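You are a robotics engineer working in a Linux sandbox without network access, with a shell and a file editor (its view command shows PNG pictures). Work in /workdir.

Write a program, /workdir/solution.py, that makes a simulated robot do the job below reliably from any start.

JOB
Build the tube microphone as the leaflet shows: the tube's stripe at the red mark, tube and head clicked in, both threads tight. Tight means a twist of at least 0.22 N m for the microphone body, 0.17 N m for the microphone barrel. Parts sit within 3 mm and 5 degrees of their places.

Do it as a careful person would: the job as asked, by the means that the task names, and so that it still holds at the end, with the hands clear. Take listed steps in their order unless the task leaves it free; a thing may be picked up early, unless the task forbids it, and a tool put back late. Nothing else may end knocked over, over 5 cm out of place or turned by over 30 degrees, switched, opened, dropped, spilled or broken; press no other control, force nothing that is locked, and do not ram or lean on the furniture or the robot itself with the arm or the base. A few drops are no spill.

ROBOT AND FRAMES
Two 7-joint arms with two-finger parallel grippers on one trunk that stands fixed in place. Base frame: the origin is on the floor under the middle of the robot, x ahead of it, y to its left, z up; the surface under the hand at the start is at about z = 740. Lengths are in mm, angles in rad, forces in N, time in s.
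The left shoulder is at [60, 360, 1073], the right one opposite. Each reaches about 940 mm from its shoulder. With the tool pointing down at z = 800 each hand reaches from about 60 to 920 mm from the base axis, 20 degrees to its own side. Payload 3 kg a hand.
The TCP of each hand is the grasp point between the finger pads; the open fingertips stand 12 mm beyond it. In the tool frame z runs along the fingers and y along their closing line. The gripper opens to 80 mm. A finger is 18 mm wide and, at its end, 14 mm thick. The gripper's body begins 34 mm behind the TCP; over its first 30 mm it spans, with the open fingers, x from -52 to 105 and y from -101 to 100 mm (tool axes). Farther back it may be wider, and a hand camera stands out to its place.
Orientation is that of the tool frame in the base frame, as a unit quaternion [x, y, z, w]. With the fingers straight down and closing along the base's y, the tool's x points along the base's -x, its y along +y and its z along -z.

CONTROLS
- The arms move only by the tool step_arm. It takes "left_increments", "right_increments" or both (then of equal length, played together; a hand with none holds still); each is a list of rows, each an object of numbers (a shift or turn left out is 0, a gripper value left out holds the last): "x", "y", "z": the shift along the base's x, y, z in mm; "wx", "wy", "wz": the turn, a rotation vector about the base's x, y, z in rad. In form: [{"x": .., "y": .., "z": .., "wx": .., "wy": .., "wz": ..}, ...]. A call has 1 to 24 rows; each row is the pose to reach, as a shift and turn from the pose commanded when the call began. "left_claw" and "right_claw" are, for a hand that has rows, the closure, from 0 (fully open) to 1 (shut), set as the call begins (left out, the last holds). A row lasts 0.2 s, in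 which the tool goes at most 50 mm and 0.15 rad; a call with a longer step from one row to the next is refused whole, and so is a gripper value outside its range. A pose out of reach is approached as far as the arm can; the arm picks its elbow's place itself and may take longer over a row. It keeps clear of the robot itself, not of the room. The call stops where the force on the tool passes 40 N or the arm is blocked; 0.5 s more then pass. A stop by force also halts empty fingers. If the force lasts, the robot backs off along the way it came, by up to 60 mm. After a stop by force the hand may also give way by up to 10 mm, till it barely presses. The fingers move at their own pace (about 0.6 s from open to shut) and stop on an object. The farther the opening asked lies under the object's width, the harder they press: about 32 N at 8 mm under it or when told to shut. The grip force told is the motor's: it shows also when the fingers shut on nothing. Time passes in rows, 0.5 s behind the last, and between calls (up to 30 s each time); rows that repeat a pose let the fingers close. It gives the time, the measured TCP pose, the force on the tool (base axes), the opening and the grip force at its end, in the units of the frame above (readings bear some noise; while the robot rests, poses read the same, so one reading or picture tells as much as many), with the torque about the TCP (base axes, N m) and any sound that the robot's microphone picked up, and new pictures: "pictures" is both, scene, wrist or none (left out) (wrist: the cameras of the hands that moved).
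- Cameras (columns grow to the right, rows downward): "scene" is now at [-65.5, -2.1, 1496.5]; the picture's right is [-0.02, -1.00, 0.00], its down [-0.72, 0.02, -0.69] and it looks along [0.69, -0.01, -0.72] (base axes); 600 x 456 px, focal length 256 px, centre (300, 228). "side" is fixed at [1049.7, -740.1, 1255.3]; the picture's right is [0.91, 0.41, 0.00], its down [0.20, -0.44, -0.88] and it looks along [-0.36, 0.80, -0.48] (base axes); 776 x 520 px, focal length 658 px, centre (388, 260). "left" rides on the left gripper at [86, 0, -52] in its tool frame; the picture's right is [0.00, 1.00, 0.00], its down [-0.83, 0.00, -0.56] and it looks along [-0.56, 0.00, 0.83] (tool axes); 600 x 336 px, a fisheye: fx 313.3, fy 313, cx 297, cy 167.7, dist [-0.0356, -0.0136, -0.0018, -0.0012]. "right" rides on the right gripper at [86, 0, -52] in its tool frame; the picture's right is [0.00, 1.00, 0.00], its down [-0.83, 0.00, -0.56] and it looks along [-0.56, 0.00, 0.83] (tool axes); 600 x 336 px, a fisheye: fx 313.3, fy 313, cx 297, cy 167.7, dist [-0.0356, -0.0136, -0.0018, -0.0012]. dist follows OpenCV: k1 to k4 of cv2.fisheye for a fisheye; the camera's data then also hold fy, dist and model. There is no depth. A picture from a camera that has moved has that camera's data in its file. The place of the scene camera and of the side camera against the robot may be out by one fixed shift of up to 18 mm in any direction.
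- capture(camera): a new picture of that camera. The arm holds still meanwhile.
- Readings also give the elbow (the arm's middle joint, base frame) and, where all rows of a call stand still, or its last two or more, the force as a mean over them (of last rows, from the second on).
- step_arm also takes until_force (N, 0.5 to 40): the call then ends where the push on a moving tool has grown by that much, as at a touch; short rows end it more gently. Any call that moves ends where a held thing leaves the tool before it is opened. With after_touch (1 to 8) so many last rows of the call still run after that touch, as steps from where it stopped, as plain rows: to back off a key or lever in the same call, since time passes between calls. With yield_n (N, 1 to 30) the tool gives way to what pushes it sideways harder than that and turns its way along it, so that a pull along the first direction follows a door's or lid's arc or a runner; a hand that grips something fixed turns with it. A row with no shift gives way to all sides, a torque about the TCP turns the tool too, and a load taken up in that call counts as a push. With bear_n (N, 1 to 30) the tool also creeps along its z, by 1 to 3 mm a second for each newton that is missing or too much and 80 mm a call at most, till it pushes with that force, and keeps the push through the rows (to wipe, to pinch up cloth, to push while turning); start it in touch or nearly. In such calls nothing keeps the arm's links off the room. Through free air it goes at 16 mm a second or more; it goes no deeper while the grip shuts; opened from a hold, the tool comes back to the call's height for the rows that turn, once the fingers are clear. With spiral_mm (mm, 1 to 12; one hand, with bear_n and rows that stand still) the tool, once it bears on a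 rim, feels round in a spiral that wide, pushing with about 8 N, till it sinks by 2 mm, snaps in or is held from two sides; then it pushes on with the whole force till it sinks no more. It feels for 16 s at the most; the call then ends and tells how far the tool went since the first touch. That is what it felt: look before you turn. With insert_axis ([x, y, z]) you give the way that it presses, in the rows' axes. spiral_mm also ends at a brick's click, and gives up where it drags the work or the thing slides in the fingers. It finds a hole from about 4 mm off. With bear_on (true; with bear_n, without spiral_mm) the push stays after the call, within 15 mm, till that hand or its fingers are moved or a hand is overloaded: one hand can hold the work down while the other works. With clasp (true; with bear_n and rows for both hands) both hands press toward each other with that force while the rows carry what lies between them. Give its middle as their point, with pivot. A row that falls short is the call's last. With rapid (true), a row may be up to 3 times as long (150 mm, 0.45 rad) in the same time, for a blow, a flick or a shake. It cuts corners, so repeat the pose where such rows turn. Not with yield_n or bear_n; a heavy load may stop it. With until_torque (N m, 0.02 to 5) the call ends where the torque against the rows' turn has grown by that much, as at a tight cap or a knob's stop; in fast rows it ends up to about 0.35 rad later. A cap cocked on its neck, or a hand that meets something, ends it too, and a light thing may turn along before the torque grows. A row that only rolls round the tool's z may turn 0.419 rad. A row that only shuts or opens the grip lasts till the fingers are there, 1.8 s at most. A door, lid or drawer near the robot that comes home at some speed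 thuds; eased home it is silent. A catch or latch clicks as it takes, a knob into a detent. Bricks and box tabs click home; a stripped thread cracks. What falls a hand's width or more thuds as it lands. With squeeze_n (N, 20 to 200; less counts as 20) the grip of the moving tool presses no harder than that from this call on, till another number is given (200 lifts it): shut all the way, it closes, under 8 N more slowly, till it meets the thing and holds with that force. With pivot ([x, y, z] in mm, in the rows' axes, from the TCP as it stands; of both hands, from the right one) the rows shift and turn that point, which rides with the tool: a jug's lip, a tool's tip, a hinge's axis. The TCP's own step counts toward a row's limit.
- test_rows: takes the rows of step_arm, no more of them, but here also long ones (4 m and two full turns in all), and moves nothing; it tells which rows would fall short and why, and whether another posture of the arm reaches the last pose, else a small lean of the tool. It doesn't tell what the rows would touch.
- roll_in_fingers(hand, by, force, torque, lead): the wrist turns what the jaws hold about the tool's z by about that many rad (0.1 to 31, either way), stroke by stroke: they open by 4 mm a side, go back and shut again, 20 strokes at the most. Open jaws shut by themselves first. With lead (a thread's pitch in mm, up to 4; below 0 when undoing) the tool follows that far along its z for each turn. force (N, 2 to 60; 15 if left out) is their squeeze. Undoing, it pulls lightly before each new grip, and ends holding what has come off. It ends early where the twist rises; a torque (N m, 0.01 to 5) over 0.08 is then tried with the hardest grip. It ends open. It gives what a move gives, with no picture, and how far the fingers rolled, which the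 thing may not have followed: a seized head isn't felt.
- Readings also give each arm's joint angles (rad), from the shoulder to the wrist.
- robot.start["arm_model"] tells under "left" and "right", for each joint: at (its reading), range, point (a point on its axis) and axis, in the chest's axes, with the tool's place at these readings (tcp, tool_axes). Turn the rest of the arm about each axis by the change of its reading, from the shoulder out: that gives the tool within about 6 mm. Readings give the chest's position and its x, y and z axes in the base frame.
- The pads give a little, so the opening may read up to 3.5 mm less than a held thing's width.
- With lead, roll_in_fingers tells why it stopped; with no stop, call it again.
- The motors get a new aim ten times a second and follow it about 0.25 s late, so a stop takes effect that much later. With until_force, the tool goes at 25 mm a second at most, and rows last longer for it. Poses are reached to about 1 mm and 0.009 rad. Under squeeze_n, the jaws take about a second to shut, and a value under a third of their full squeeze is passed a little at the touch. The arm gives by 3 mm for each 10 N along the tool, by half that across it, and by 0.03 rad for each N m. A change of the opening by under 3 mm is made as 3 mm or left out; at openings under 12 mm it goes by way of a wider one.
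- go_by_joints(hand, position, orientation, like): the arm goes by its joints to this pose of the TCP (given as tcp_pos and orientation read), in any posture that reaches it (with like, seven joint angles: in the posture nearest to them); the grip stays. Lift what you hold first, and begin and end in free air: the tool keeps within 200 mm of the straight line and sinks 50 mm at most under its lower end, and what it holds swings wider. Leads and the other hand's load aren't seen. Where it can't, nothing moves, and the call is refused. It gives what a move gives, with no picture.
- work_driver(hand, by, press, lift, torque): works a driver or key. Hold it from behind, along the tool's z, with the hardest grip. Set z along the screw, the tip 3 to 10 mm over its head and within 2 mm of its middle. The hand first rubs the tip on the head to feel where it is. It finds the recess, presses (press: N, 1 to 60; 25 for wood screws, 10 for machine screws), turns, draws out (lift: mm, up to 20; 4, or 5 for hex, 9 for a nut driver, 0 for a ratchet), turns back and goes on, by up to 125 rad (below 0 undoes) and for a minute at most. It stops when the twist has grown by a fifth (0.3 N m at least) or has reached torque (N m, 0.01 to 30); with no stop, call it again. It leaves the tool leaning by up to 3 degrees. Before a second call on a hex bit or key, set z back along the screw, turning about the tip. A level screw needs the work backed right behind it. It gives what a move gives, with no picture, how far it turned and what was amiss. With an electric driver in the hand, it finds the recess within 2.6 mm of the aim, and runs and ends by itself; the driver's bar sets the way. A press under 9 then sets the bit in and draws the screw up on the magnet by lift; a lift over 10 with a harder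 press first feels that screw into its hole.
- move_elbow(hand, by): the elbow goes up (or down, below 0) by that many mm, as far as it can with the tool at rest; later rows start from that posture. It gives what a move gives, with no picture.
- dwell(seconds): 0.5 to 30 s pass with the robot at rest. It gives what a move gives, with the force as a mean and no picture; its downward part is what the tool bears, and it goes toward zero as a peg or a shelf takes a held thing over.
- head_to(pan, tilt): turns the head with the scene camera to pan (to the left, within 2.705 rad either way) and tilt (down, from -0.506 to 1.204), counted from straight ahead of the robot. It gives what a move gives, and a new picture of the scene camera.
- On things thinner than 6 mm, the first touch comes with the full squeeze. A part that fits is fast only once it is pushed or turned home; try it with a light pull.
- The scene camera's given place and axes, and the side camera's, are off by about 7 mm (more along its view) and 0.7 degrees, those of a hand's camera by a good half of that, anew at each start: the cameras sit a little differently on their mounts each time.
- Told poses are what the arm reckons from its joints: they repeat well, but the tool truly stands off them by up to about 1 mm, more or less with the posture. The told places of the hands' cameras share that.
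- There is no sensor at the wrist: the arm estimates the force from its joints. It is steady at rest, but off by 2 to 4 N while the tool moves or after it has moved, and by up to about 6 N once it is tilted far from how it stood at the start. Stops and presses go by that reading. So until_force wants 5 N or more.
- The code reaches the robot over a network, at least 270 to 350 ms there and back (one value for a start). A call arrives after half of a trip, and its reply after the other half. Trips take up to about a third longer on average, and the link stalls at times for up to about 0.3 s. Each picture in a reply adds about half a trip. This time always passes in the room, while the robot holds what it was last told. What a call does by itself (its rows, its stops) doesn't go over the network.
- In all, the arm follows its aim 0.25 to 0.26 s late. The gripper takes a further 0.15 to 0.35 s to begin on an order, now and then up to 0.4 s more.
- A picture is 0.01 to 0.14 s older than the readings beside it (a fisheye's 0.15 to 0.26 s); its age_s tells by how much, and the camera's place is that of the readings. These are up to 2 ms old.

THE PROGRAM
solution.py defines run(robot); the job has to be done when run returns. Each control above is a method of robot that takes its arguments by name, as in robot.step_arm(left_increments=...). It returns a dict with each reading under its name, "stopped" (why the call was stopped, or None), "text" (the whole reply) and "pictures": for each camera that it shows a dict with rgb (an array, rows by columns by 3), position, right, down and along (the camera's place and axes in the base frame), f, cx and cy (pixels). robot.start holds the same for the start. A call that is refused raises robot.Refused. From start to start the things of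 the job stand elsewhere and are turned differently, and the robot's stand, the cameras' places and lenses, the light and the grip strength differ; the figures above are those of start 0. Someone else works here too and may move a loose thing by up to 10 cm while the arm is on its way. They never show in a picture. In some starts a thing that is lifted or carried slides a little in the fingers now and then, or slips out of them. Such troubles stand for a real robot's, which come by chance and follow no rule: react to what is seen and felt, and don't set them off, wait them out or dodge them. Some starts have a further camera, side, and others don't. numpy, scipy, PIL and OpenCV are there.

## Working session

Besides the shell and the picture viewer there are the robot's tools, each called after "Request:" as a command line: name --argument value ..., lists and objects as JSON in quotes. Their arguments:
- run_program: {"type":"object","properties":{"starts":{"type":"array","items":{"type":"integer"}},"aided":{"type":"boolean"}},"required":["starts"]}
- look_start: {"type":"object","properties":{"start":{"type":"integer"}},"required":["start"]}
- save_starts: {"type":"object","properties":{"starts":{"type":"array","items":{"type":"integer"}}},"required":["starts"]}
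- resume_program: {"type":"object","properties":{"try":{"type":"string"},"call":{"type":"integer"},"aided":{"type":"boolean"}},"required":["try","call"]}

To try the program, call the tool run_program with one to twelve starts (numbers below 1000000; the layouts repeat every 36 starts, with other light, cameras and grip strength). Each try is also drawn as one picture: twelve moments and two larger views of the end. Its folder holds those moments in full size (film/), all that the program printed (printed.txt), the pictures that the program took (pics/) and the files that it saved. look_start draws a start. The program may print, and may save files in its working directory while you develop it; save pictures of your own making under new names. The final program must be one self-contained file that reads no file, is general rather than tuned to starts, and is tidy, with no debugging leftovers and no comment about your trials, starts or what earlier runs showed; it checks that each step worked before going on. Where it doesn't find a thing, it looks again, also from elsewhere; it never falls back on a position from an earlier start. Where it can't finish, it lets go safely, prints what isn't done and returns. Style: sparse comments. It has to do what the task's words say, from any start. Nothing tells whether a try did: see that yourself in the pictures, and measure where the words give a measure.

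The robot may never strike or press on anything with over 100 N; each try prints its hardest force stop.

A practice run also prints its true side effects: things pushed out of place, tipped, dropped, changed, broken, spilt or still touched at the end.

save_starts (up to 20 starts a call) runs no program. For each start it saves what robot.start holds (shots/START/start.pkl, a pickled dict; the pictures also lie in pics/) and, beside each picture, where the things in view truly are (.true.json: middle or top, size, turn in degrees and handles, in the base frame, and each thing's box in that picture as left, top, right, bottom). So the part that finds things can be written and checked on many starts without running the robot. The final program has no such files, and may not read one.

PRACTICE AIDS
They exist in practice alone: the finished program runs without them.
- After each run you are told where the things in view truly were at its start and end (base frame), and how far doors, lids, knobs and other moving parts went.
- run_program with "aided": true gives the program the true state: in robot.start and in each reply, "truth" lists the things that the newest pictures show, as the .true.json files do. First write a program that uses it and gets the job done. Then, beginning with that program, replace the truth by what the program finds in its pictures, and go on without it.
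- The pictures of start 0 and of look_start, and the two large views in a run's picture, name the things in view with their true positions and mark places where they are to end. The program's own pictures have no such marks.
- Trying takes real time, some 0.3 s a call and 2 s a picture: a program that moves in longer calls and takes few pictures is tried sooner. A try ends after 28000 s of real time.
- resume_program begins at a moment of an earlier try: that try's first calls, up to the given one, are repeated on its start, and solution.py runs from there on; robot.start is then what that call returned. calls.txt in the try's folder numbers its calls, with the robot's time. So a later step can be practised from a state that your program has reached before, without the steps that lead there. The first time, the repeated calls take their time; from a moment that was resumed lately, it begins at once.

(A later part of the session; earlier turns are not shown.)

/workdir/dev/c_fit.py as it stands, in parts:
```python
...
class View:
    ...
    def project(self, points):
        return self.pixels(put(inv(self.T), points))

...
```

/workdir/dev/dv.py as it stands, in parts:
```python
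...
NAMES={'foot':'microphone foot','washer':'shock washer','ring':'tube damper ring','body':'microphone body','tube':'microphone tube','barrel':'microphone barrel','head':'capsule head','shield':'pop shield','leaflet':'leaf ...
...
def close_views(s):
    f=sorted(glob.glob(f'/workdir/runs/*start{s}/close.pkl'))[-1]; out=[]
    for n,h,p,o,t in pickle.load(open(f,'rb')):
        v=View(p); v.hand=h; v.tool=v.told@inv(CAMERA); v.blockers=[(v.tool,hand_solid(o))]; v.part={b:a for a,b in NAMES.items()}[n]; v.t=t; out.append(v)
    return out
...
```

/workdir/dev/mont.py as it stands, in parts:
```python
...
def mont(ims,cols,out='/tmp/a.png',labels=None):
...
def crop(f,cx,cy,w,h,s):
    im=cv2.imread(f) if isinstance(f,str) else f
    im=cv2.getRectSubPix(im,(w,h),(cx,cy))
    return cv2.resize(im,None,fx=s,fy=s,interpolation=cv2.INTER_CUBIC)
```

```bash
cd /workdir; cat dev/c_fit.py dev/d_parts.py
```

```text
# ---------------------------------------------------------------- pictures

class View:
    """A picture with its camera. `mount` corrects the camera's told pose."""

    def __init__(self, picture, mount=np.eye(4)):
        self.picture, self.mount = picture, mount
        u, _, vt = np.linalg.svd(np.c_[picture["right"], picture["down"], picture["along"]])
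        self.told = pose(picture["position"], u @ vt)
        self.size = picture["rgb"].shape[1::-1]
        self.logs = cv2.GaussianBlur(np.log(picture["rgb"].astype(np.float32) + 12), (0, 0), 0.7)
        self.blockers = []

    @property
    def T(self):
        return self.told @ self.mount

    @property
    def eye(self):
        return self.T[:3, 3]

    def pixels(self, c):
        p = self.picture
        r = np.hypot(c[..., 0], c[..., 1]) + 1e-9
        a = np.minimum(np.arctan2(r, c[..., 2]), 1.4)
        k = p.get("dist", ())
        scale = (np.tan(a) if p.get("model") != "fisheye" else
                 a * (1 + a ** 2 * np.polyval(k[::-1], a ** 2))) / r
        return np.stack([p["f"] * scale * c[..., 0] + p["cx"],
                         p.get("fy", p["f"]) * scale * c[..., 1] + p["cy"]], -1)

    def project(self, points):
        return self.pixels(put(inv(self.T), points))

    def within(self, uv, margin=3):
        centre = np.array(self.size) / 2
        return (abs(uv - centre) < centre - margin).all(-1) & (np.linalg.norm(uv - centre, axis=-1) < 310 - margin)


def sample(image, uv):
    shape = uv.shape[:-1]
    flat = uv.reshape(-1, 2).astype(np.float32)
    grid = np.resize(flat, (len(flat) // 1024 + 1, 1024, 2))
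    values = cv2.remap(image, grid, None, cv2.INTER_LINEAR, borderMode=cv2.BORDER_REPLICATE)
    return values.reshape(grid.size // 2, -1)[:len(flat)].reshape(shape + image.shape[2:])


def contrast(change):
    """Strength of a step in log colour, with hue weighted over brightness."""
    grey = change.mean(-1, keepdims=True)
    return np.sqrt(grey[..., 0] ** 2 + 3 * ((change - grey) ** 2).sum(-1))


def visible_outline(view, shape, T, others=()):
    """Points of the shape's outline in its own frame, and their normals in the picture."""
    step = max(1.2, 3.5 * gap(view.T, T) / view.picture["f"])
    points, tangents = shape.outline(put(inv(T), view.eye), step)
    world = put(T, points)
    uv = view.project(world)
    along = view.project(put(T, points + 0.1 * tangents)) - uv
    keep = view.within(uv, 6)
    keep[keep] = seen(world[keep], view.eye, [(T, shape), *others, *view.blockers])
    return points[keep], unit(along[keep] + 1e-12) @ [[0, 1], [-1, 0]]


def nearest_edges(view, uv, normals, reach):
    """Pixels of the best edge along each normal, with weights."""
    offsets = np.arange(-reach - 1, reach + 1.01, 0.5)
    across = uv[:, None] + normals[:, None] * offsets[:, None]
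    sideways = (normals @ [[0, -1], [1, 0]])[:, None]
    profile = sum(sample(view.logs, across + k * sideways) for k in (-1.5, 0, 1.5)) / 3
    strength = contrast(profile[:, 2:] - profile[:, :-2])
    left, mid, right = strength[:, :-2], strength[:, 1:-1], strength[:, 2:]
    offsets = offsets[2:-2]
    merit = np.sqrt(mid) * (mid >= left) * (mid > right) * np.exp(-(offsets / reach) ** 2)
    pick = np.arange(len(uv)), merit.argmax(1)
    bend = np.minimum(left[pick] + right[pick] - 2 * mid[pick], -1e-6)
    offset = offsets[pick[1]] + np.clip((left[pick] - right[pick]) / bend / 4, -0.25, 0.25)
    weight = np.clip((mid[pick] - 0.02) / 0.06, 0, 1) * (merit[pick] > 0)
    return uv + normals * offset[:, None], weight


def nudge(d):
    return pose(d[:3], turn(d[3:]))


def edge_terms(view, shape, T, frame, reach, others):
    """Edge misfits, their weights, and their slopes by a nudge of the thing (in `frame`) and of the camera."""
    points, normals = visible_outline(view, shape, T, others)
    if len(points) == 0:
        return np.zeros(0), np.zeros(0), np.zeros((0, 6)), np.zeros((0, 6))
    world = put(T, points)
    c = put(inv(view.T), world)
    uv = view.pixels(c)
    found, weight = nearest_edges(view, uv, normals, reach)
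    misfit = ((found - uv) * normals).sum(1)
    slope = np.stack([((view.pixels(c + 0.01 * e) - uv) * normals).sum(1) / 0.01 for e in (X, Y, Z)], 1)
    local = slope @ view.T[:3, :3].T @ frame[:3, :3]
    weight = weight / (1 + (misfit / (0.3 * reach)) ** 2) ** 2
    return misfit, weight, np.c_[local, np.cross(put(inv(frame), world), local)], -np.c_[slope, np.cross(c, slope)]


def fit(shape, T, views, freedom, axes=np.eye(3), others=(), reaches=(7, 7, 5, 4, 3, 2, 2)):
    """Fits a pose to the edges. `freedom` gives the spread of three shifts and three turns in `axes`.

    Returns the pose and the share of the outline that lies on edges.
    """
    spread, total = np.array(freedom, float), np.zeros(6)
    share = 0.0
    for reach in reaches:
        frame = pose(T[:3, 3], axes)
        misfit, weight, slopes, _ = join(edge_terms(v, shape, T, frame, reach, others) for v in views)
        if len(misfit) < 12:
            return T, 0.0
        J = slopes * spread
        trust = weight / (0.7 * reach) ** 2
        d = np.linalg.solve(J.T * trust @ J + np.eye(6), J.T @ (trust * misfit) - total)
        total += d
        T = frame @ nudge(d * spread) @ inv(frame) @ T
        share = np.mean((abs(misfit) < 1) * (weight > 0.1))
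    return T, share


def calibrate(sightings, reaches=(8, 8, 6, 4, 3, 2, 2, 2)):
    """Fits one camera's mount together with things given as [shape, pose, freedom, views]."""
    views = [v for *_, group in sightings for v in group]
    spread = np.concatenate([[4, 4, 4, 0.008, 0.008, 0.008]] + [s[2] for s in sightings])
    total = np.zeros(len(spread))
    for reach in reaches:
        H, g = np.eye(len(spread)), -total
        for k, (shape, T, _, group) in enumerate(sightings):
            misfit, weight, own, camera = join(edge_terms(v, shape, T, shift(*T[:3, 3]), reach, ()) for v in group)
            J = np.zeros((len(misfit), len(spread)))
            J[:, :6], J[:, 6 * k + 6:6 * k + 12] = camera, own
            J *= spread
            trust = weight / (0.7 * reach) ** 2
            H, g = H + J.T * trust @ J, g + J.T @ (trust * misfit)
        d = np.linalg.solve(H, g)
        total = total + d
        steps = (d * spread).reshape(-1, 6)
        mount = views[0].mount @ nudge(steps[0])
        for view in views:
            view.mount = mount
        for sighting, step in zip(sightings, steps[1:]):
            frame = shift(*sighting[1][:3, 3])
            sighting[1] = frame @ nudge(step) @ inv(frame) @ sighting[1]
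    return mount


# ---------------------------------------------------------------- the parts
# Each has z along its axis as built.

PIN_HOLES = [(8.73 * np.cos(a), 8.73 * np.sin(a), 48, 1.7) for a in (np.arange(8) + 0.5) * np.pi / 4]
BOARD = shift(y=-96) @ spin(X, -np.pi / 6)
SHAPES = {
    "foot": Group(Box((-85, 85), (-55, 55), (0, 16)),
                  Placed(shift(-30), Cone(16, 45, 5, rims=(1,))),
                  Box((46, 64), (-13, 13), (16, 36)),
                  Drawing([rectangle((52, 58), (-7, 7), 36)])),
    "washer": Group(Cone(0, 14, 21, bore=5.5)),
    "body": Group(Cone(0, 24, 26), Cone(24, 30, 23), Cone(30, 48, 20, rims=(1,)),
                  Drawing([rectangle((11.5, 20), (-1.5, 1.5), 48)], PIN_HOLES)),
    "tube": Group(Cone(-14, 0, 4, rims=()), Cone(0, 18, 16.5), Cone(18, 44, 14, rims=(), clear=True), Ball(44, 14)),
    "ring": Group(Cone(0, 12, 19, bore=14)),
    "barrel": Group(Cone(0, 4, 26), Cone(4, 84, 26, rims=(1,)), Cone(84, 88, 26, rims=(1,)),
                    Cone(88, 98, 26, 12, rims=()), Cone(98, 104, 12, rims=(1,))),
    "head": Group(Ball(0, 24), Cone(-6, 6, 25), Cone(-36, -20, 11, rims=(0,)), Cone(-46, -36, 6, rims=(0,))),
    "shield": Group(Placed(shift(z=180) @ spin(Y, np.pi / 2), Cone(-4, 4, 40)), Cone(95, 130, 6),
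                    Cone(20, 140, 3, rims=()), Box((-9, 9), (-9, 9), (18, 20))),
    "rack": Group(Box((-85, 85), (-20, 20), (0, 20)), Drawing(circles=[(0, 0, 20, 6.5), (60, 0, 20, 11)])),
    "leaflet": Group(Placed(BOARD, Box((-210, 210), (0, 3), (0, 304))), Box((-200, 200), (-90, 97), (0, 2))),
    "blob": Group(Ball(0,52)),
}
BULK={}; EXTENT={"foot":110,"washer":30,"body":60,"tube":60,"ring":30,"barrel":110,"head":50,"shield":230,"rack":110,"leaflet":360,"blob":60}; SLACK={"leaflet":10,"shield":12}
```

```bash
cd /workdir; cat dev/f_arm.py dev/g_rig.py
```

```text
# ---------------------------------------------------------------- the arms

LINKS = np.array([(0, 0, 0), (0, 0, 0), (0, 0, 316), (82.5, 0, 0), (-82.5, 0, 384), (0, 0, 0), (-88, 0, 107)])
CAMERA = pose((86.3, 0, -51.3), turn(Y * -0.597) @ turn(Z * np.pi / 2))
DOWN = spin(Y, np.pi)
STRETCH = 0.55  # the elbow is straight a little under this angle

# Balls (link, x, y, z, radius) that cover the right arm with room to spare; the left one is its mirror image.
ARM_BALLS = np.array([
    (2, 0, 0, -150, 80), (2, 30, 0, -50, 85), (3, 0, 35, 0, 78), (3, 0, -35, 0, 78), (3, -82, 0, 85, 78),
    (4, 0, 0, -230, 74), (4, 0, 45, -170, 68), (4, 0, 80, -115, 55), (4, 0, 80, -60, 58), (4, 0, 75, 0, 68),
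    (5, 0, 0, 0, 64), (5, -44, 0, 0, 60), (5, -88, 0, -45, 56), (5, -88, 0, 0, 56), (5, -88, 0, 45, 55),
    (6, 0, 0, -28, 54), (6, 0, 62, -26, 40), (6, 0, -62, -26, 40)])


def lattice(xs, ys, zs, radius):
    return np.array([(x, y, z, radius) for x in xs for y in ys for z in zs], float)


PALM_BALLS = np.vstack([
    lattice((-20, 0, 20), np.linspace(-94, 94, 11), (-42,), 9),
    lattice((-14, 14), np.linspace(-86, 86, 7), (-64, -88), 19),
    lattice((-47,), (-13, 13), (-41, -67), 6),
    lattice((80, 96), (-9, 9), (-52, -72), 10), lattice((55,), (0,), (-80,), 12)])
FINGER = np.vstack([lattice((-6, 6), (3, 11), (9, -3), 3), lattice((-4, 4), (14,), (-15,), 7),
                    lattice((-4, 4), (19,), (-27,), 8)])


def hand_balls(opening):
    finger = FINGER + (0, opening / 2, 0, 0)
    return np.vstack([PALM_BALLS, finger, finger * (1, -1, 1, 1)])


def hand_solid(opening):
    half = opening / 2
    fingers = [Box((-11, 11), sorted((s * (half - 1), s * (half + thick))), zs)
               for s in (-1, 1) for thick, zs in ((16, (-12, 14)), (28, (-36, -10)))]
    return Group(Box((-30, 30), (-102, 102), (-100, -34)), *fingers)


class Arm:
    """Kinematics, for many postures at once."""

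    def __init__(self, name, start):
        model = start["arm_model"][name]
        self.name, self.side = name, 1 if name == "left" else -1
        self.shoulder = np.add(start["chest position"], model["point"][0])
        self.low, self.high = np.array(model["range"]).T
        self.low[3] = STRETCH
        self.axes = np.array([-self.side * Z, Y] * 3 + [-self.side * Z])

    def frames(self, Q):
        """The frames of the seven links and of the tool."""
        Q = np.reshape(Q, (-1, 7))
        steps = np.tile(np.eye(4), (len(Q), 8, 1, 1))
        steps[:, :7, :3, :3] = turn((Q[..., None] * self.axes).reshape(-1, 3)).reshape(-1, 7, 3, 3)
        steps[:, :, :3, 3] = np.vstack([self.shoulder, LINKS[1:], 100 * Z])
        for k in range(1, 8):
            steps[:, k] = steps[:, k - 1] @ steps[:, k]
        return steps

    def tool(self, q):
        return self.frames(q)[0, 7]

    def solve(self, goals, Q, rounds):
        """Moves the postures to the goals by least joint motion, as the robot does. Also tells which got there."""
        Q = np.array(Q, float).reshape(-1, 7)
        goals = np.broadcast_to(goals, (len(Q), 4, 4))
        todo = np.arange(len(Q))
        for _ in range(rounds + 1):
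            F = self.frames(Q[todo])
            tip = F[:, 7, :3, 3]
            error = np.c_[(goals[todo, :3, 3] - tip) / 300, rotvec(goals[todo, :3, :3] @ F[:, 7, :3, :3].mT)]
            off = np.linalg.norm(error, axis=1) > 1e-3
            todo, F, tip, error = todo[off], F[off], tip[off], error[off]
            if not len(todo):
                break
            axes = np.einsum("nkij,kj->nki", F[:, :7, :3, :3], self.axes)
            JT = np.concatenate([np.cross(axes, tip[:, None] - F[:, :7, :3, 3]) / 300, axes], 2)
            step = (JT @ np.linalg.solve(JT.mT @ JT + 3e-4 * np.eye(6), error[..., None]))[..., 0]
            Q[todo] += step / np.maximum(1, abs(step).max(1, keepdims=True) / 0.5)
            Q[:, :6] = np.clip(Q[:, :6], self.low[:6], self.high[:6])
        reached = np.ones(len(Q), bool)
        reached[todo] = False
        return Q, reached

    def postures(self, goals):
        """Postures with the elbow up, out and in that reach the goals, and the goal that each reaches."""
        swings = np.array([0.0, 0.6, 1.1, -0.5])
        offset = goals[:, :3, 3] - 207 * goals[:, :3, 2] - self.shoulder
        near = np.flatnonzero(np.linalg.norm(offset, axis=1) < 810)
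        index, swing = np.repeat(near, len(swings)), np.tile(swings, len(near))
        if not len(index):
            return np.zeros((0, 7)), index
        Q = np.tile([0, 0.4, 0, 2.0, 0, 0.9, 0], (len(index), 1))
        Q[:, 0] = -self.side * bearing(offset[index].T) - 0.75 * swing
        Q[:, 1:6] += np.c_[0.6 * swing ** 2, swing, 0 * swing, -swing, 0.3 * swing ** 2]
        twist = self.frames(Q)[:, 7, :3, :3].mT @ goals[index, :3, :3]
        Q[:, 6] = -self.side * np.arctan2(twist[:, 1, 0] - twist[:, 0, 1], twist[:, 0, 0] + twist[:, 1, 1])
        Q, reached = self.solve(goals[index], Q, 20)
        middle = (self.low[6] + self.high[6]) / 2
        Q[:, 6] = middle + wrap(Q[:, 6] - middle)
        return Q[reached], index[reached]

    def ease(self, Q):
        return np.minimum(Q - self.low, self.high - Q).min(-1)

    def balls(self, Q, in_hand):
        """Centres and radii of the arm's balls, followed by the ones given in the tool frame."""
        F = self.frames(Q)
        link = F[:, ARM_BALLS[:, 0].astype(int)]
        local = ARM_BALLS[:, 1:4] * (1, -self.side, 1)
        arm = np.einsum("nkij,kj->nki", link[..., :3, :3], local) + link[..., :3, 3]
        hand = in_hand[:, :3] @ F[:, 7, :3, :3].mT + F[:, 7, None, :3, 3]
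        return np.concatenate([arm, hand], 1), np.r_[ARM_BALLS[:, 4], in_hand[:, 3]]


# ---------------------------------------------------------------- planning and moving

TRUNK = Box((-300, 150), (-460, 460), (0, 1150))
SELF = (ARM_BALLS[:, 0] == 4) & (ARM_BALLS[:, 3] < -50)


class Rig:
    """The robot with what it knows of the table."""

    def __init__(self, robot):
        self.robot, self.reading = robot, dict(robot.start)
        self.arms = {hand: Arm(hand, robot.start) for hand in HANDS}
        self.mounts = {hand: np.eye(4) for hand in HANDS}
        self.bias = {hand: np.zeros(3) for hand in HANDS}
        self.at = {hand: self.told(hand) for hand in HANDS}
        self.things = {}
        self.held = {}  # hand: (part, its pose in the tool frame)
        self.sounds = ""

    def call(self, control, **arguments):
        try:
            reply = getattr(self.robot, control)(**arguments)
        except self.robot.Refused as refusal:
            raise Trouble(f"{control} was refused: {refusal}") from None
        self.reading.update(reply)
        return reply

    def told(self, hand):
        axes = Rotation.from_quat(self.reading[f"{hand}_orientation"]).as_matrix()
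        return pose(self.reading[f"{hand}_tcp_pos"] + self.bias[hand], axes)

    def joints(self, hand):
        return np.array(self.reading[f"{hand}_joint angles"])

    def opening(self, hand):
        return self.reading[f"{hand}_grip_width"]

    def look(self, hand):
        view = View(self.call("capture", camera=hand)["pictures"][hand], self.mounts[hand])
        self.at[hand] = view.tool = view.told @ inv(CAMERA)
        self.bias[hand] = view.tool[:3, 3] - self.reading[f"{hand}_tcp_pos"]
        view.blockers = [(view.tool, hand_solid(self.opening(hand)))]
        return view

    def clearance(self, hand, Q, opening, load=None, floor=TABLE, skip=()):
        """Least distance of the arm, the hand and its load from everything else, for each posture."""
        in_hand = hand_balls(opening)
        if load:
            name, grip = load
            in_hand = np.vstack([in_hand, np.c_[put(grip, BULK[name][:, :3]), BULK[name][:, 3]]])
        centres, radii = self.arms[hand].balls(Q, in_hand)
        n, palm = len(ARM_BALLS), slice(len(ARM_BALLS), len(ARM_BALLS) + len(PALM_BALLS))
        radii[palm] += 2
        room = centres[..., 2] - radii - floor
        room[:, palm.stop:] += 4

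        for name, T in self.things.items():
            if name not in skip:
                near = np.linalg.norm(centres - T[:3, 3], axis=-1) - radii < EXTENT[name] + 30
                found = SHAPES[name].distance(put(inv(T), centres[near])) - SLACK.get(name, 0)
                room[near] = np.minimum(room[near], found - np.broadcast_to(radii, near.shape)[near])

        other = HANDS[hand == "left"]
        others, sizes = self.arms[other].balls(self.joints(other), PALM_BALLS[::6] + (0, 0, 0, 8))
        for centre, size in zip(others[0], sizes):
            if (abs(centre - centres[:, :n]).max(-1) < 330).any():
                room = np.minimum(room, np.linalg.norm(centres - centre, axis=-1) - radii - size + 10)
        room[:, 9:] = np.minimum(room[:, 9:], TRUNK.distance(centres[:, 9:]) - radii[9:])
        for k in np.flatnonzero(SELF):
            own = np.linalg.norm(centres[:, n:] - centres[:, k, None], axis=-1) - radii[n:] - radii[k]
            room[:, n:] = np.minimum(room[:, n:], own)
        return room.min(1)

    def plan(self, hand, paths, opening, load=None, skip=()):
        """Rates straight-line paths of the tool, and gives the best posture to begin each in."""
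        arm, paths = self.arms[hand], np.array(paths)
        first, index = arm.postures(paths[:, 0])
        Q, ease, room = first, np.full(len(first), 0.4), np.full(len(first), 20.0)
        for k in range(paths.shape[1]):
            if len(Q):
                Q, reached = arm.solve(paths[index, k], Q, 8)
                ease = np.minimum(ease, arm.ease(Q))
                keep = reached & (ease > 0.06)
                if keep.any():
                    room[keep] = np.minimum(room[keep], self.clearance(hand, Q[keep], opening, load, skip=skip))
                keep &= room > 0
                first, index, Q, ease, room = (a[keep] for a in (first, index, Q, ease, room))
        merit = (np.sqrt(ease / 0.4) + np.sqrt(room / 20) - 0.1 * abs(first[:, 4])
                 - 0.03 * abs(first - self.joints(hand)).max(1))
        scores, postures = np.full(len(paths), -np.inf), np.zeros((len(paths), 7))
        order = np.argsort(merit)
        scores[index[order]], postures[index[order]] = merit[order], first[order]
        return scores, postures

    def lifts(self, hand, q):
        """Postures higher and higher over q, drawn in where the arm would be stretched."""
        arm = self.arms[hand]
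        chain = [q]
        for _ in range(8):
            T = arm.tool(chain[-1])
            inward = unit((arm.shoulder - T[:3, 3]) * (1, 1, 0))
            goals = np.array([moved(T, 50 * Z + draw * inward) for draw in (0, 20, 45)])
            Q, reached = arm.solve(goals, [chain[-1]] * 3, 10)
            good = np.flatnonzero(reached & (arm.ease(Q) > 0.03))
            if T[2, 3] > 1130 or not len(good):
                break
            chain.append(Q[good[0]])
        return chain

    def route(self, hand, goal):
        """Postures that lead to the goal clear of everything, as low as may be."""
        arm, here = self.arms[hand], self.joints(hand)
        room = lambda Q: self.clearance(hand, Q, self.opening(hand), self.held.get(hand), TABLE + 35)
        free = lambda a, b, least: room(line(a, b, 0.03)).min() > least
        ends = np.minimum(room([here, goal]) - 2, 15)
        ups, downs = ([q for q in self.lifts(hand, end) if free(end, q, least)]
                      for end, least in zip((here, goal), ends))
        pairs = sorted(((a, b) for a in ups for b in downs),
                       key=lambda pair: sum(arm.tool(q)[2, 3] for q in pair) + max(arm.tool(q)[2, 3] for q in pair))
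        for a, b in pairs:
            if free(a, b, min(room([a, b]).min() - 2, 15)):
                return [a, b, goal]
        random = np.random.default_rng(0)
        for _ in range(150):
            a, b = ups[-1], downs[-1]
            via = np.clip((a + b) / 2 + random.normal(0, 0.5, 7), arm.low + 0.1, arm.high - 0.1)
            least = min(room([a, b]).min() - 2, 15)
            if room(via)[0] > 20 and free(a, via, least) and free(via, b, least):
                return [a, via, b, goal]
        raise Trouble(f"no clear way for the {hand} arm")

    def travel(self, hand, goal):
        arm = self.arms[hand]
        for stop in self.route(hand, goal):
            if abs(stop - self.joints(hand)).max() < 0.01:
                continue
            hops = int(np.ceil((abs(stop - self.joints(hand)) / ([0.9] * 6 + [2.5])).max()))
            for q in np.linspace(self.joints(hand), stop, hops + 1)[1:]:
                T = arm.tool(q)
                reply = self.call("go_by_joints", hand=hand, position=T[:3, 3].tolist(), like=q.tolist(),
                                  orientation=Rotation.from_matrix(T[:3, :3]).as_quat().tolist())
                self.at[hand] = self.told(hand)
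                if reply["stopped"]:
                    raise Trouble(reply["stopped"])

    def go(self, hand, choices, opening=None):
        """Travels to the beginning of the best of these paths, and tells which it is."""
        opening = self.opening(hand) if opening is None else opening
        scores, postures = self.plan(hand, choices, opening, self.held.get(hand))
        if scores.max() == -np.inf:
            raise Trouble(f"the {hand} arm can't get there")
        self.travel(hand, postures[scores.argmax()])
        return scores.argmax()

    def glide(self, hand, goal, speed=120, rest=0, **options):
        """Moves the tool in a straight line. A stop is trouble unless the call asks for one."""
        here = self.at[hand]
        way = np.r_[goal[:3, 3] - here[:3, 3], rotvec(goal[:3, :3] @ here[:3, :3].T)]
        count = max(np.linalg.norm(way[:3]) / (0.2 * speed), np.linalg.norm(way[3:]) / 0.12, 1)
        count = min(int(np.ceil(count)), 24 - rest)
        rows = [dict(zip(("x", "y", "z", "wx", "wy", "wz"), (way * min(1, (k + 1) / count)).tolist()))
                for k in range(count + rest)]
        if "claw" in options:
            options[f"{hand}_claw"] = float(np.clip(options.pop("claw"), 0, 1))
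        reply = self.call("step_arm", **{f"{hand}_increments": rows}, **options)
        felt = {"until_force", "until_torque", "bear_n", "yield_n"} & set(options)
        on_course = not reply["stopped"] and not felt and gap(self.told(hand), goal) < 3
        self.at[hand] = goal if on_course else self.told(hand)
        if not on_course and not felt:
            raise Trouble(reply["stopped"] or f"the {hand} arm fell short")
        return reply

    def park(self, hand):
        side = self.arms[hand].side
        spot = shift(400, 520 * side, 1130)
        if gap(self.at[hand], spot) > 20:
            self.go(hand, [[spot @ spin(Z, side * yaw) @ DOWN] for yaw in (0.4, -1.2, -2.4)])
```

```bash
cd /workdir; cat dev/dv.py dev/mont.py dev/truth.py dev/main_close.py; cat /tmp/cal.py
```

```text
import sys,glob,pickle,json,os
sys.path.insert(0,'/workdir/dev')
from mont import *
from truth import truth,start
for _f in sorted(glob.glob('/workdir/dev/[a-z]_*.py')): exec(compile(open(_f).read(),_f,'exec'))
np.set_printoptions(precision=2,suppress=True,linewidth=170)
def draw(v,things,s=3,box=None,gamma=0.6,others=()):
    im=(255*(v.picture['rgb'][...,::-1]/255)**gamma).astype('uint8')
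    uvs=[v.project(put(T,visible_outline(v,sh,T,others)[0])) for T,sh in things]
    if box is None: x0,y0,x1,y1=0,0,*v.size
    elif isinstance(box,int):
        c=v.project(things[0][0][:3,3]) if not len(uvs[0]) else (uvs[0].min(0)+uvs[0].max(0))/2
        x0=int(np.clip(c[0]-box/2,0,v.size[0]-box)); y0=int(np.clip(c[1]-box/2,0,v.size[1]-box)); x1,y1=x0+box,y0+box
    else: x0,y0,x1,y1=box
    im=cv2.resize(im[y0:y1,x0:x1],None,fx=s,fy=s,interpolation=cv2.INTER_CUBIC)
    for uv in uvs:
        for u in uv: cv2.circle(im,tuple(int(k) for k in ((u-(x0,y0)+.5)*s-.5)*16),12,(0,255,255),-1,cv2.LINE_AA,4)
    return im
from scipy.optimize import minimize
d2r=np.radians
def survey_views(start_no):
    f=sorted(glob.glob(f'/workdir/runs/*start{start_no}/survey.pkl'))[-1]
    V={'left':[],'right':[],'scene':[]}
    for h,p,o in pickle.load(open(f,'rb')):
        v=View(p); v.hand=h
        if h!='scene': v.tool=v.told@inv(CAMERA); v.blockers=[(v.tool,hand_solid(o))]
        V[h].append(v)
    return V
def tpose(t,dyaw=0): return shift(t['centre'][0],t['centre'][1],740)@spin(Z,d2r(t['yaw']+dyaw))
def edge_score(shape,T,views,w=0.6):
    s=[]
    for v in views:
        p,n=visible_outline(v,shape,T)
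        if len(p):
            uv=v.project(put(T,p)); s.append(np.sqrt(np.minimum(contrast(sample(v.logs,uv+w*n)-sample(v.logs,uv-w*n)),0.3)))
    return np.concatenate(s).mean() if s else 0
def tune(make,params,items,span=2.0,rounds=2,keys=None):
    """items: [[T,views,freedom]]"""
    params=dict(params)
    for r in range(rounds):
        for k in keys or params:
            xs=params[k]+np.linspace(-span,span,13)
            sc=np.array([np.mean([edge_score(make(**{**params,k:x}),T,vs) for T,vs,_ in items]) for x in xs])
            i=int(np.clip(sc.argmax(),1,11)); den=sc[i-1]+sc[i+1]-2*sc[i]
            params[k]=round(float(xs[i]+np.clip((sc[i-1]-sc[i+1])/(2*den-1e-12),-1,1)*(xs[1]-xs[0])),2)
        for it in items: it[0]=fit(make(**params),it[0],it[1],it[2],reaches=(4,3,2,2))[0]
        span*=0.5
    return params
def triang(obs):
    """obs: [(view,(u,v))]"""
    from scipy.optimize import least_squares
    r=least_squares(lambda p:np.concatenate([v.project(p)-uv for v,uv in obs]),obs[0][0].eye+200*obs[0][0].T[:3,2]); return r.x,abs(r.fun).max()
NAMES={'foot':'microphone foot','washer':'shock washer','ring':'tube damper ring','body':'microphone body','tube':'microphone tube','barrel':'microphone barrel','head':'capsule head','shield':'pop shield','leaflet':'leaflet'}
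FLAT=[20,20,1e-3,1e-5,1e-5,1]
def close_views(s):
    f=sorted(glob.glob(f'/workdir/runs/*start{s}/close.pkl'))[-1]; out=[]
    for n,h,p,o,t in pickle.load(open(f,'rb')):
        v=View(p); v.hand=h; v.tool=v.told@inv(CAMERA); v.blockers=[(v.tool,hand_solid(o))]; v.part={b:a for a,b in NAMES.items()}[n]; v.t=t; out.append(v)
    return out
def lying(x,y,z,heading,tilt): return shift(x,y,z)@spin(Z,heading)@spin(Y,tilt)
import sys,cv2,numpy as np
def mont(ims,cols,out='/tmp/a.png',labels=None):
    h=max(i.shape[0] for i in ims); w=max(i.shape[1] for i in ims)
    rows=(len(ims)+cols-1)//cols
    M=np.zeros((rows*h,cols*w,3),np.uint8)
    for k,i in enumerate(ims):
        if i.ndim==2: i=np.dstack([i]*3)
        y,x=(k//cols)*h,(k%cols)*w
        M[y:y+i.shape[0],x:x+i.shape[1]]=i
        if labels: cv2.putText(M,str(labels[k]),(x+3,y+14),0,0.5,(0,255,255),1)
    cv2.imwrite(out,M)
def crop(f,cx,cy,w,h,s):
    im=cv2.imread(f) if isinstance(f,str) else f
    im=cv2.getRectSubPix(im,(w,h),(cx,cy))
    return cv2.resize(im,None,fx=s,fy=s,interpolation=cv2.INTER_CUBIC)
import json,glob,pickle,os
def truth(s):
    T={}
    for f in glob.glob(f'/workdir/shots/{s}/pics/*.true.json'):
        for t in json.load(open(f))['things']:
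            T[t['name']]=t
    return T
def start(s): return pickle.load(open(f'/workdir/shots/{s}/start.pkl','rb'))
import pickle,time
def aim(eye, target, right):
    z = unit(np.subtract(target, eye)); x = unit(right - z * (right @ z))
    return pose(eye, np.c_[x, np.cross(z, x), z]) @ inv(CAMERA)
def run(robot):
    rig=Rig(robot); out=[]; t0=time.time(); t={}
    def upd():
        for k in rig.reading['truth']: t[k['name']]=k
    upd()
    for h in HANDS:
        rig.glide(h,moved(rig.at[h],(1110-rig.at[h][2,3])*Z))
    for h in HANDS:
        rig.park(HANDS[h=='left']); s=rig.arms[h].side
        for (x,y),(u,v),r in [((430,340),(520,320),Y),((430,40),(520,40),Y),((730,40),(720,40),-Y),((730,340),(720,320),-Y)]:
            T=aim(np.array([x,s*y,1160.]),(u,s*v,TABLE),r)
            rig.go(h,[[T]]); v=rig.look(h); upd()
            out.append((h,v.picture,rig.opening(h)))
    rig.park(h)
    pickle.dump(out,open('survey.pkl','wb'))
    tp=lambda n:shift(*t[n]['centre'][:2],740)@spin(Z,np.radians(t[n]['yaw']))
    th=rig.things
    th['foot']=tp('microphone foot'); th['washer']=tp('shock washer'); th['ring']=tp('tube damper ring'); th['body']=tp('microphone body')
    th['shield']=tp('pop shield')@shift(z=2); th['rack']=th['shield']@shift(-60,0,-2)@spin(Z,np.pi); th['leaflet']=tp('leaflet')
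    for k,n in (('b1','microphone tube'),('b2','microphone barrel'),('b3','capsule head')):
        SHAPES[k]=SHAPES['blob']; EXTENT[k]=60; th[k]=shift(*t[n]['centre'][:2],745)
    rnd=np.random.default_rng(1); close=[]
    for h in HANDS:
        rig.park(HANDS[h=='left'])
        for n,dist,cnt in [('microphone foot',190,3),('microphone body',150,3),('shock washer',140,2),('tube damper ring',140,2),('microphone tube',140,4),('microphone barrel',170,4),('capsule head',140,4),('pop shield',260,4)]:
            c=np.array(t[n]['centre'])
            if n not in('microphone foot','microphone body') and (c[1]>0)!=(h=='left'): continue
            a0=rnd.uniform(0,6.3)
            for i in range(cnt):
                C=[]
                for _ in range(25):
                    az=a0+i*6.28/cnt+rnd.normal(0,.4); el=rnd.uniform(.5,1.3)
                    e=c+dist*np.array([np.cos(az)*np.cos(el),np.sin(az)*np.cos(el),np.sin(el)])
                    r=np.array([np.sin(az),-np.cos(az),0]) if n!='pop shield' else Z*rnd.choice([-1,1])
                    C.append([aim(e,c,r)])
                try: rig.go(h,C)
                except Trouble as e: print(n,e); continue
                v=rig.look(h); upd(); close.append((n,h,v.picture,rig.opening(h),dict(t)))
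    pickle.dump(close,open('close.pkl','wb'))
    print(round(time.time()-t0),len(close))
exec(open('/workdir/dev/dv.py').read())
def foot(h=16,sx=-30,sr=5,sh=45,x0=46,x1=64,w=13,kh=36,a=52,b=58,c=7,L=85,W=55):
    return Group(Box((-L,L),(-W,W),(0,h)),Placed(shift(sx),Cone(h,sh,sr,rims=(1,))),Box((x0,x1),(-w,w),(h,kh)),Drawing([rectangle((a,b),(-c,c),kh)]))
def body(h1=24,r1=26,h2=30,r2=23,r3=20,pr=8.73,ph=1.7,m0=11.5,mw=1.5,r4=20):
    return Group(Cone(0,h1,r1),Cone(h1,h2,r2),Cone(h2,48,r3,rims=(1,)),Drawing([rectangle((m0,20),(-mw,mw),48)],[(pr*np.cos(a),pr*np.sin(a),48,ph) for a in (np.arange(8)+.5)*np.pi/4]))
def washer(h=14,r=21,b=5.5): return Group(Cone(0,h,r),Drawing(circles=[(0,0,h,b)]))
def ring(h=12,r=19,b=14): return Group(Cone(0,h,r,bore=b))
import inspect
P={f:{k:p.default for k,p in inspect.signature(f).parameters.items()} for f in (foot,body,washer,ring)}
D={}
for s in (42,43,47,49,53):
    D[s]=(survey_views(s),close_views(s))
for it in range(2):
  items={f:[] for f in P}; mounts={}
  for s,(V,C) in D.items():
    t=truth(s%36)
    for h in HANDS:
        S=[[f(**P[f]),tpose(t[NAMES[f.__name__]],-90*(f is body)),FLAT,V[h]+[v for v in C if v.hand==h and v.part==f.__name__]] for f in P]
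        m=calibrate(S,(12,12,8,8,6,4,3,2,2,2)); mounts[s,h]=m
        for v in C:
            if v.hand==h: v.mount=m
        if it: print(s,h,m[:3,3],np.degrees(rotvec(m[:3,:3])),np.concatenate([x[1][:2,3]-t[NAMES[f.__name__]]['centre'][:2] for x,f in zip(S,P)]))
        for x,f in zip(S,P):
            if len(x[3])>4 and s!=53: items[f].append([x[1],x[3][4:],FLAT])
  if it==0:
    for f in P: P[f]=tune(f,P[f],items[f][:4],2.0,1); print(P[f])
pickle.dump(mounts,open('/workdir/dev/mounts.pkl','wb'))
ims=[draw(items[f][k][1][0],[(items[f][k][0],f(**P[f]))],*((1.5,320) if f is foot else (3,160))) for f,k in [(foot,0),(foot,3),(body,0),(body,3),(ring,0),(ring,1),(washer,1),(body,5)]]
mont(ims,4)
```

```bash
cd /workdir; cat > /tmp/v.py <<'E'
exec(open('/workdir/dev/dv.py').read())
part=sys.argv[1]; box=int(sys.argv[2]); sc=float(sys.argv[3]); ims=[];lab=[]
for s in map(int,sys.argv[4:]):
    C=close_views(s)
    for i,v in enumerate(C):
        if v.part==part:
            c=v.project(np.array(v.t[NAMES[part]]['centre']))
            im=(255*(v.picture['rgb'][...,::-1]/255)**0.7).astype('uint8')
            ims.append(crop(im,float(c[0]),float(c[1]),box,box,sc)); lab.append(f'{s}:{i}')
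    print(s,C[-1].t[NAMES[part]])
mont(ims,4,labels=lab)
E
python3 /tmp/v.py tube 200 2 42 43 49
```

```text
42 {'name': 'microphone tube', 'centre': [705.0, -91.0, 756.0], 'size': [33.0, 33.0, 72.0], 'yaw': -123.0, 'tilt': 96, 'foot_top_z': [732.0, 779.0]}
43 {'name': 'microphone tube', 'centre': [803.0, 258.0, 756.0], 'size': [33.0, 33.0, 72.0], 'yaw': -50.0, 'tilt': 96, 'foot_top_z': [732.0, 779.0]}
49 {'name': 'microphone tube', 'centre': [505.0, -341.0, 756.0], 'size': [33.0, 33.0, 72.0], 'yaw': 142.0, 'tilt': 96, 'foot_top_z': [732.0, 779.0]}
```

View /tmp/a.png

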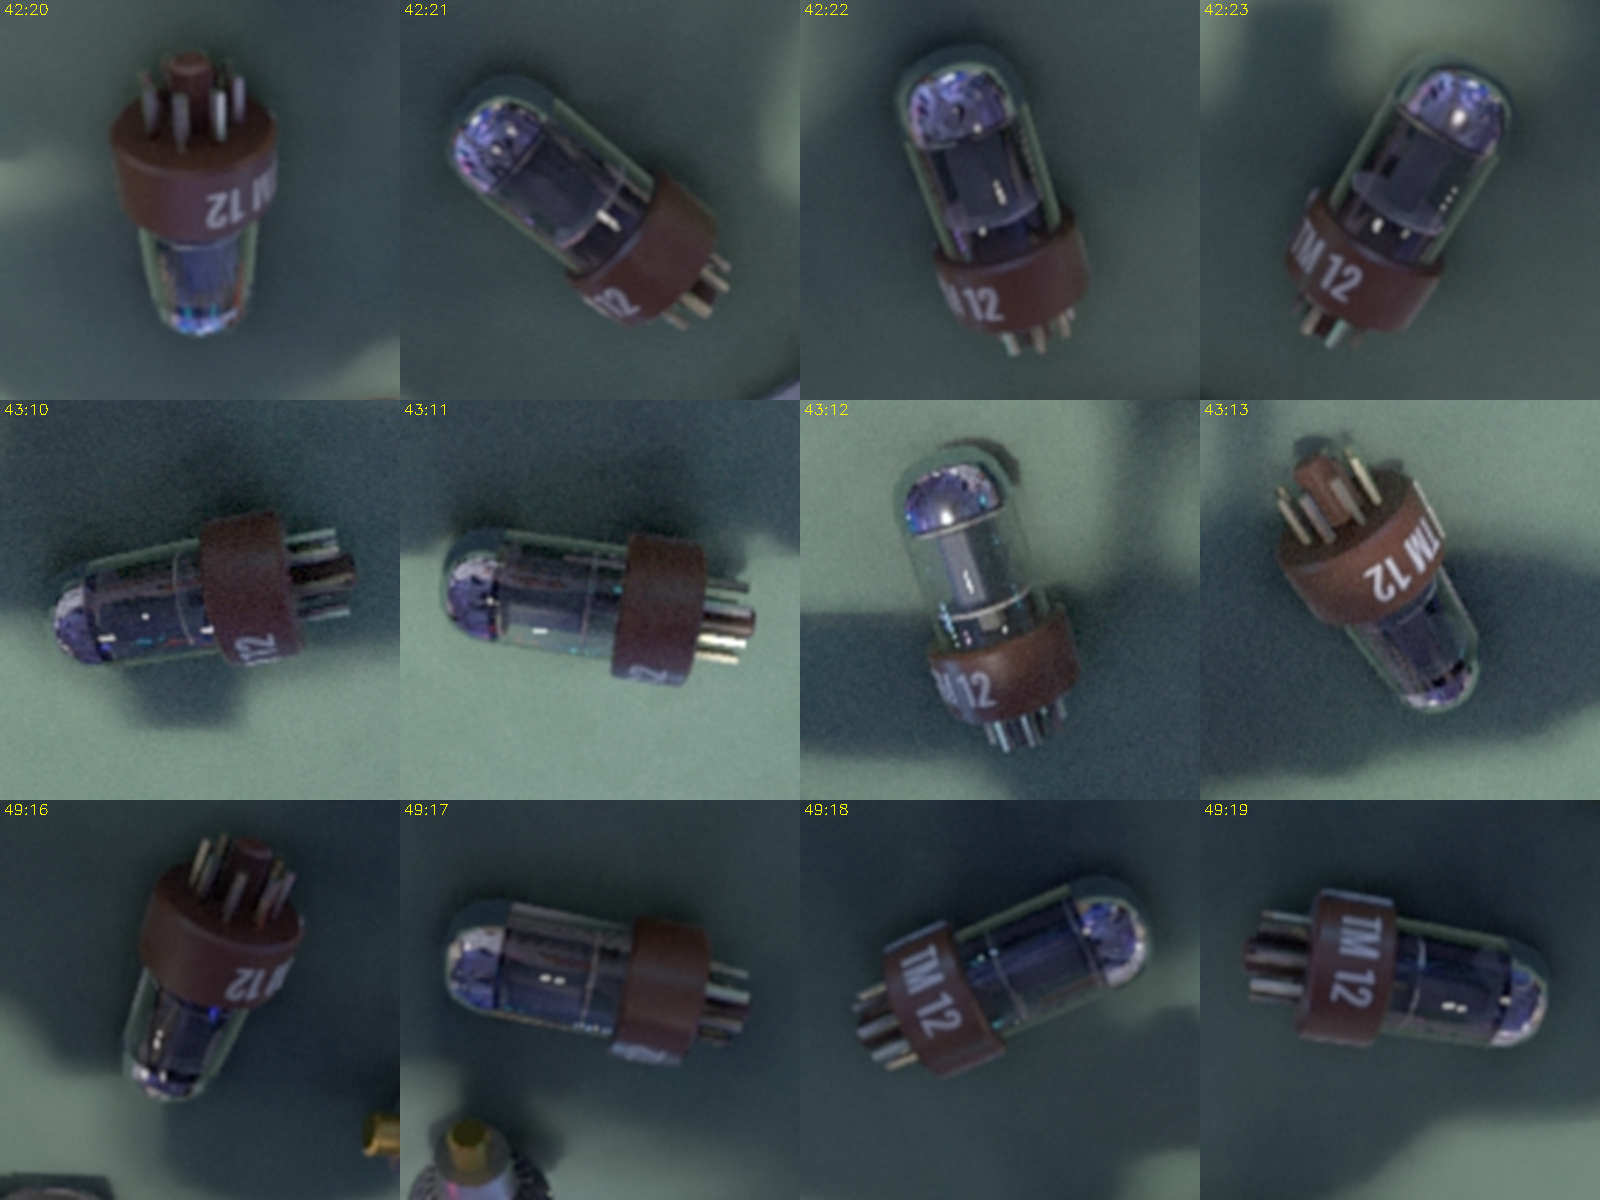

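```bash
cd /workdir; python3 /tmp/v.py barrel 260 1.5 42 43 49; cp /tmp/a.png /tmp/b.png; python3 /tmp/v.py head 200 2 42 43 47;  cp /tmp/a.png /tmp/c.png; python3 /tmp/v.py shield 330 1.2 42 43 49
```

```text
42 {'name': 'microphone barrel', 'centre': [445.0, 113.0, 766.0], 'size': [52.0, 52.0, 104.0], 'yaw': 99.0, 'tilt': 90, 'foot_top_z': [740.0, 792.0]}
43 {'name': 'microphone barrel', 'centre': [675.0, -285.0, 766.0], 'size': [52.0, 52.0, 104.0], 'yaw': 127.0, 'tilt': 90, 'foot_top_z': [740.0, 792.0]}
49 {'name': 'microphone barrel', 'centre': [529.0, -189.0, 766.0], 'size': [52.0, 52.0, 104.0], 'yaw': -75.0, 'tilt': 90, 'foot_top_z': [740.0, 792.0]}
42 {'name': 'capsule head', 'centre': [506.0, -150.0, 765.0], 'size': [50.0, 50.0, 71.0], 'yaw': -169.0, 'tilt': 90, 'foot_top_z': [740.0, 790.0]}
43 {'name': 'capsule head', 'centre': [636.0, 360.0, 769.0], 'size': [50.0, 50.0, 71.0], 'yaw': -1.0, 'tilt': 126, 'foot_top_z': [724.0, 815.0]}
47 {'name': 'capsule head', 'centre': [633.0, -312.0, 765.0], 'size': [50.0, 50.0, 71.0], 'yaw': 100.0, 'tilt': 90, 'foot_top_z': [740.0, 790.0]}
42 {'name': 'pop shield', 'centre': [710.0, -382.0, 852.0], 'size': [18.0, 80.0, 220.0], 'yaw': -90.0, 'tilt': 0, 'foot_top_z': [742.0, 962.0]}
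43 {'name': 'pop shield', 'centre': [590.0, 432.0, 852.0], 'size': [18.0, 80.0, 220.0], 'yaw': 90.0, 'tilt': 0, 'foot_top_z': [742.0, 962.0]}
49 {'name': 'pop shield', 'centre': [660.0, -432.0, 852.0], 'size': [18.0, 80.0, 220.0], 'yaw': -90.0, 'tilt': 0, 'foot_top_z': [742.0, 962.0]}
```

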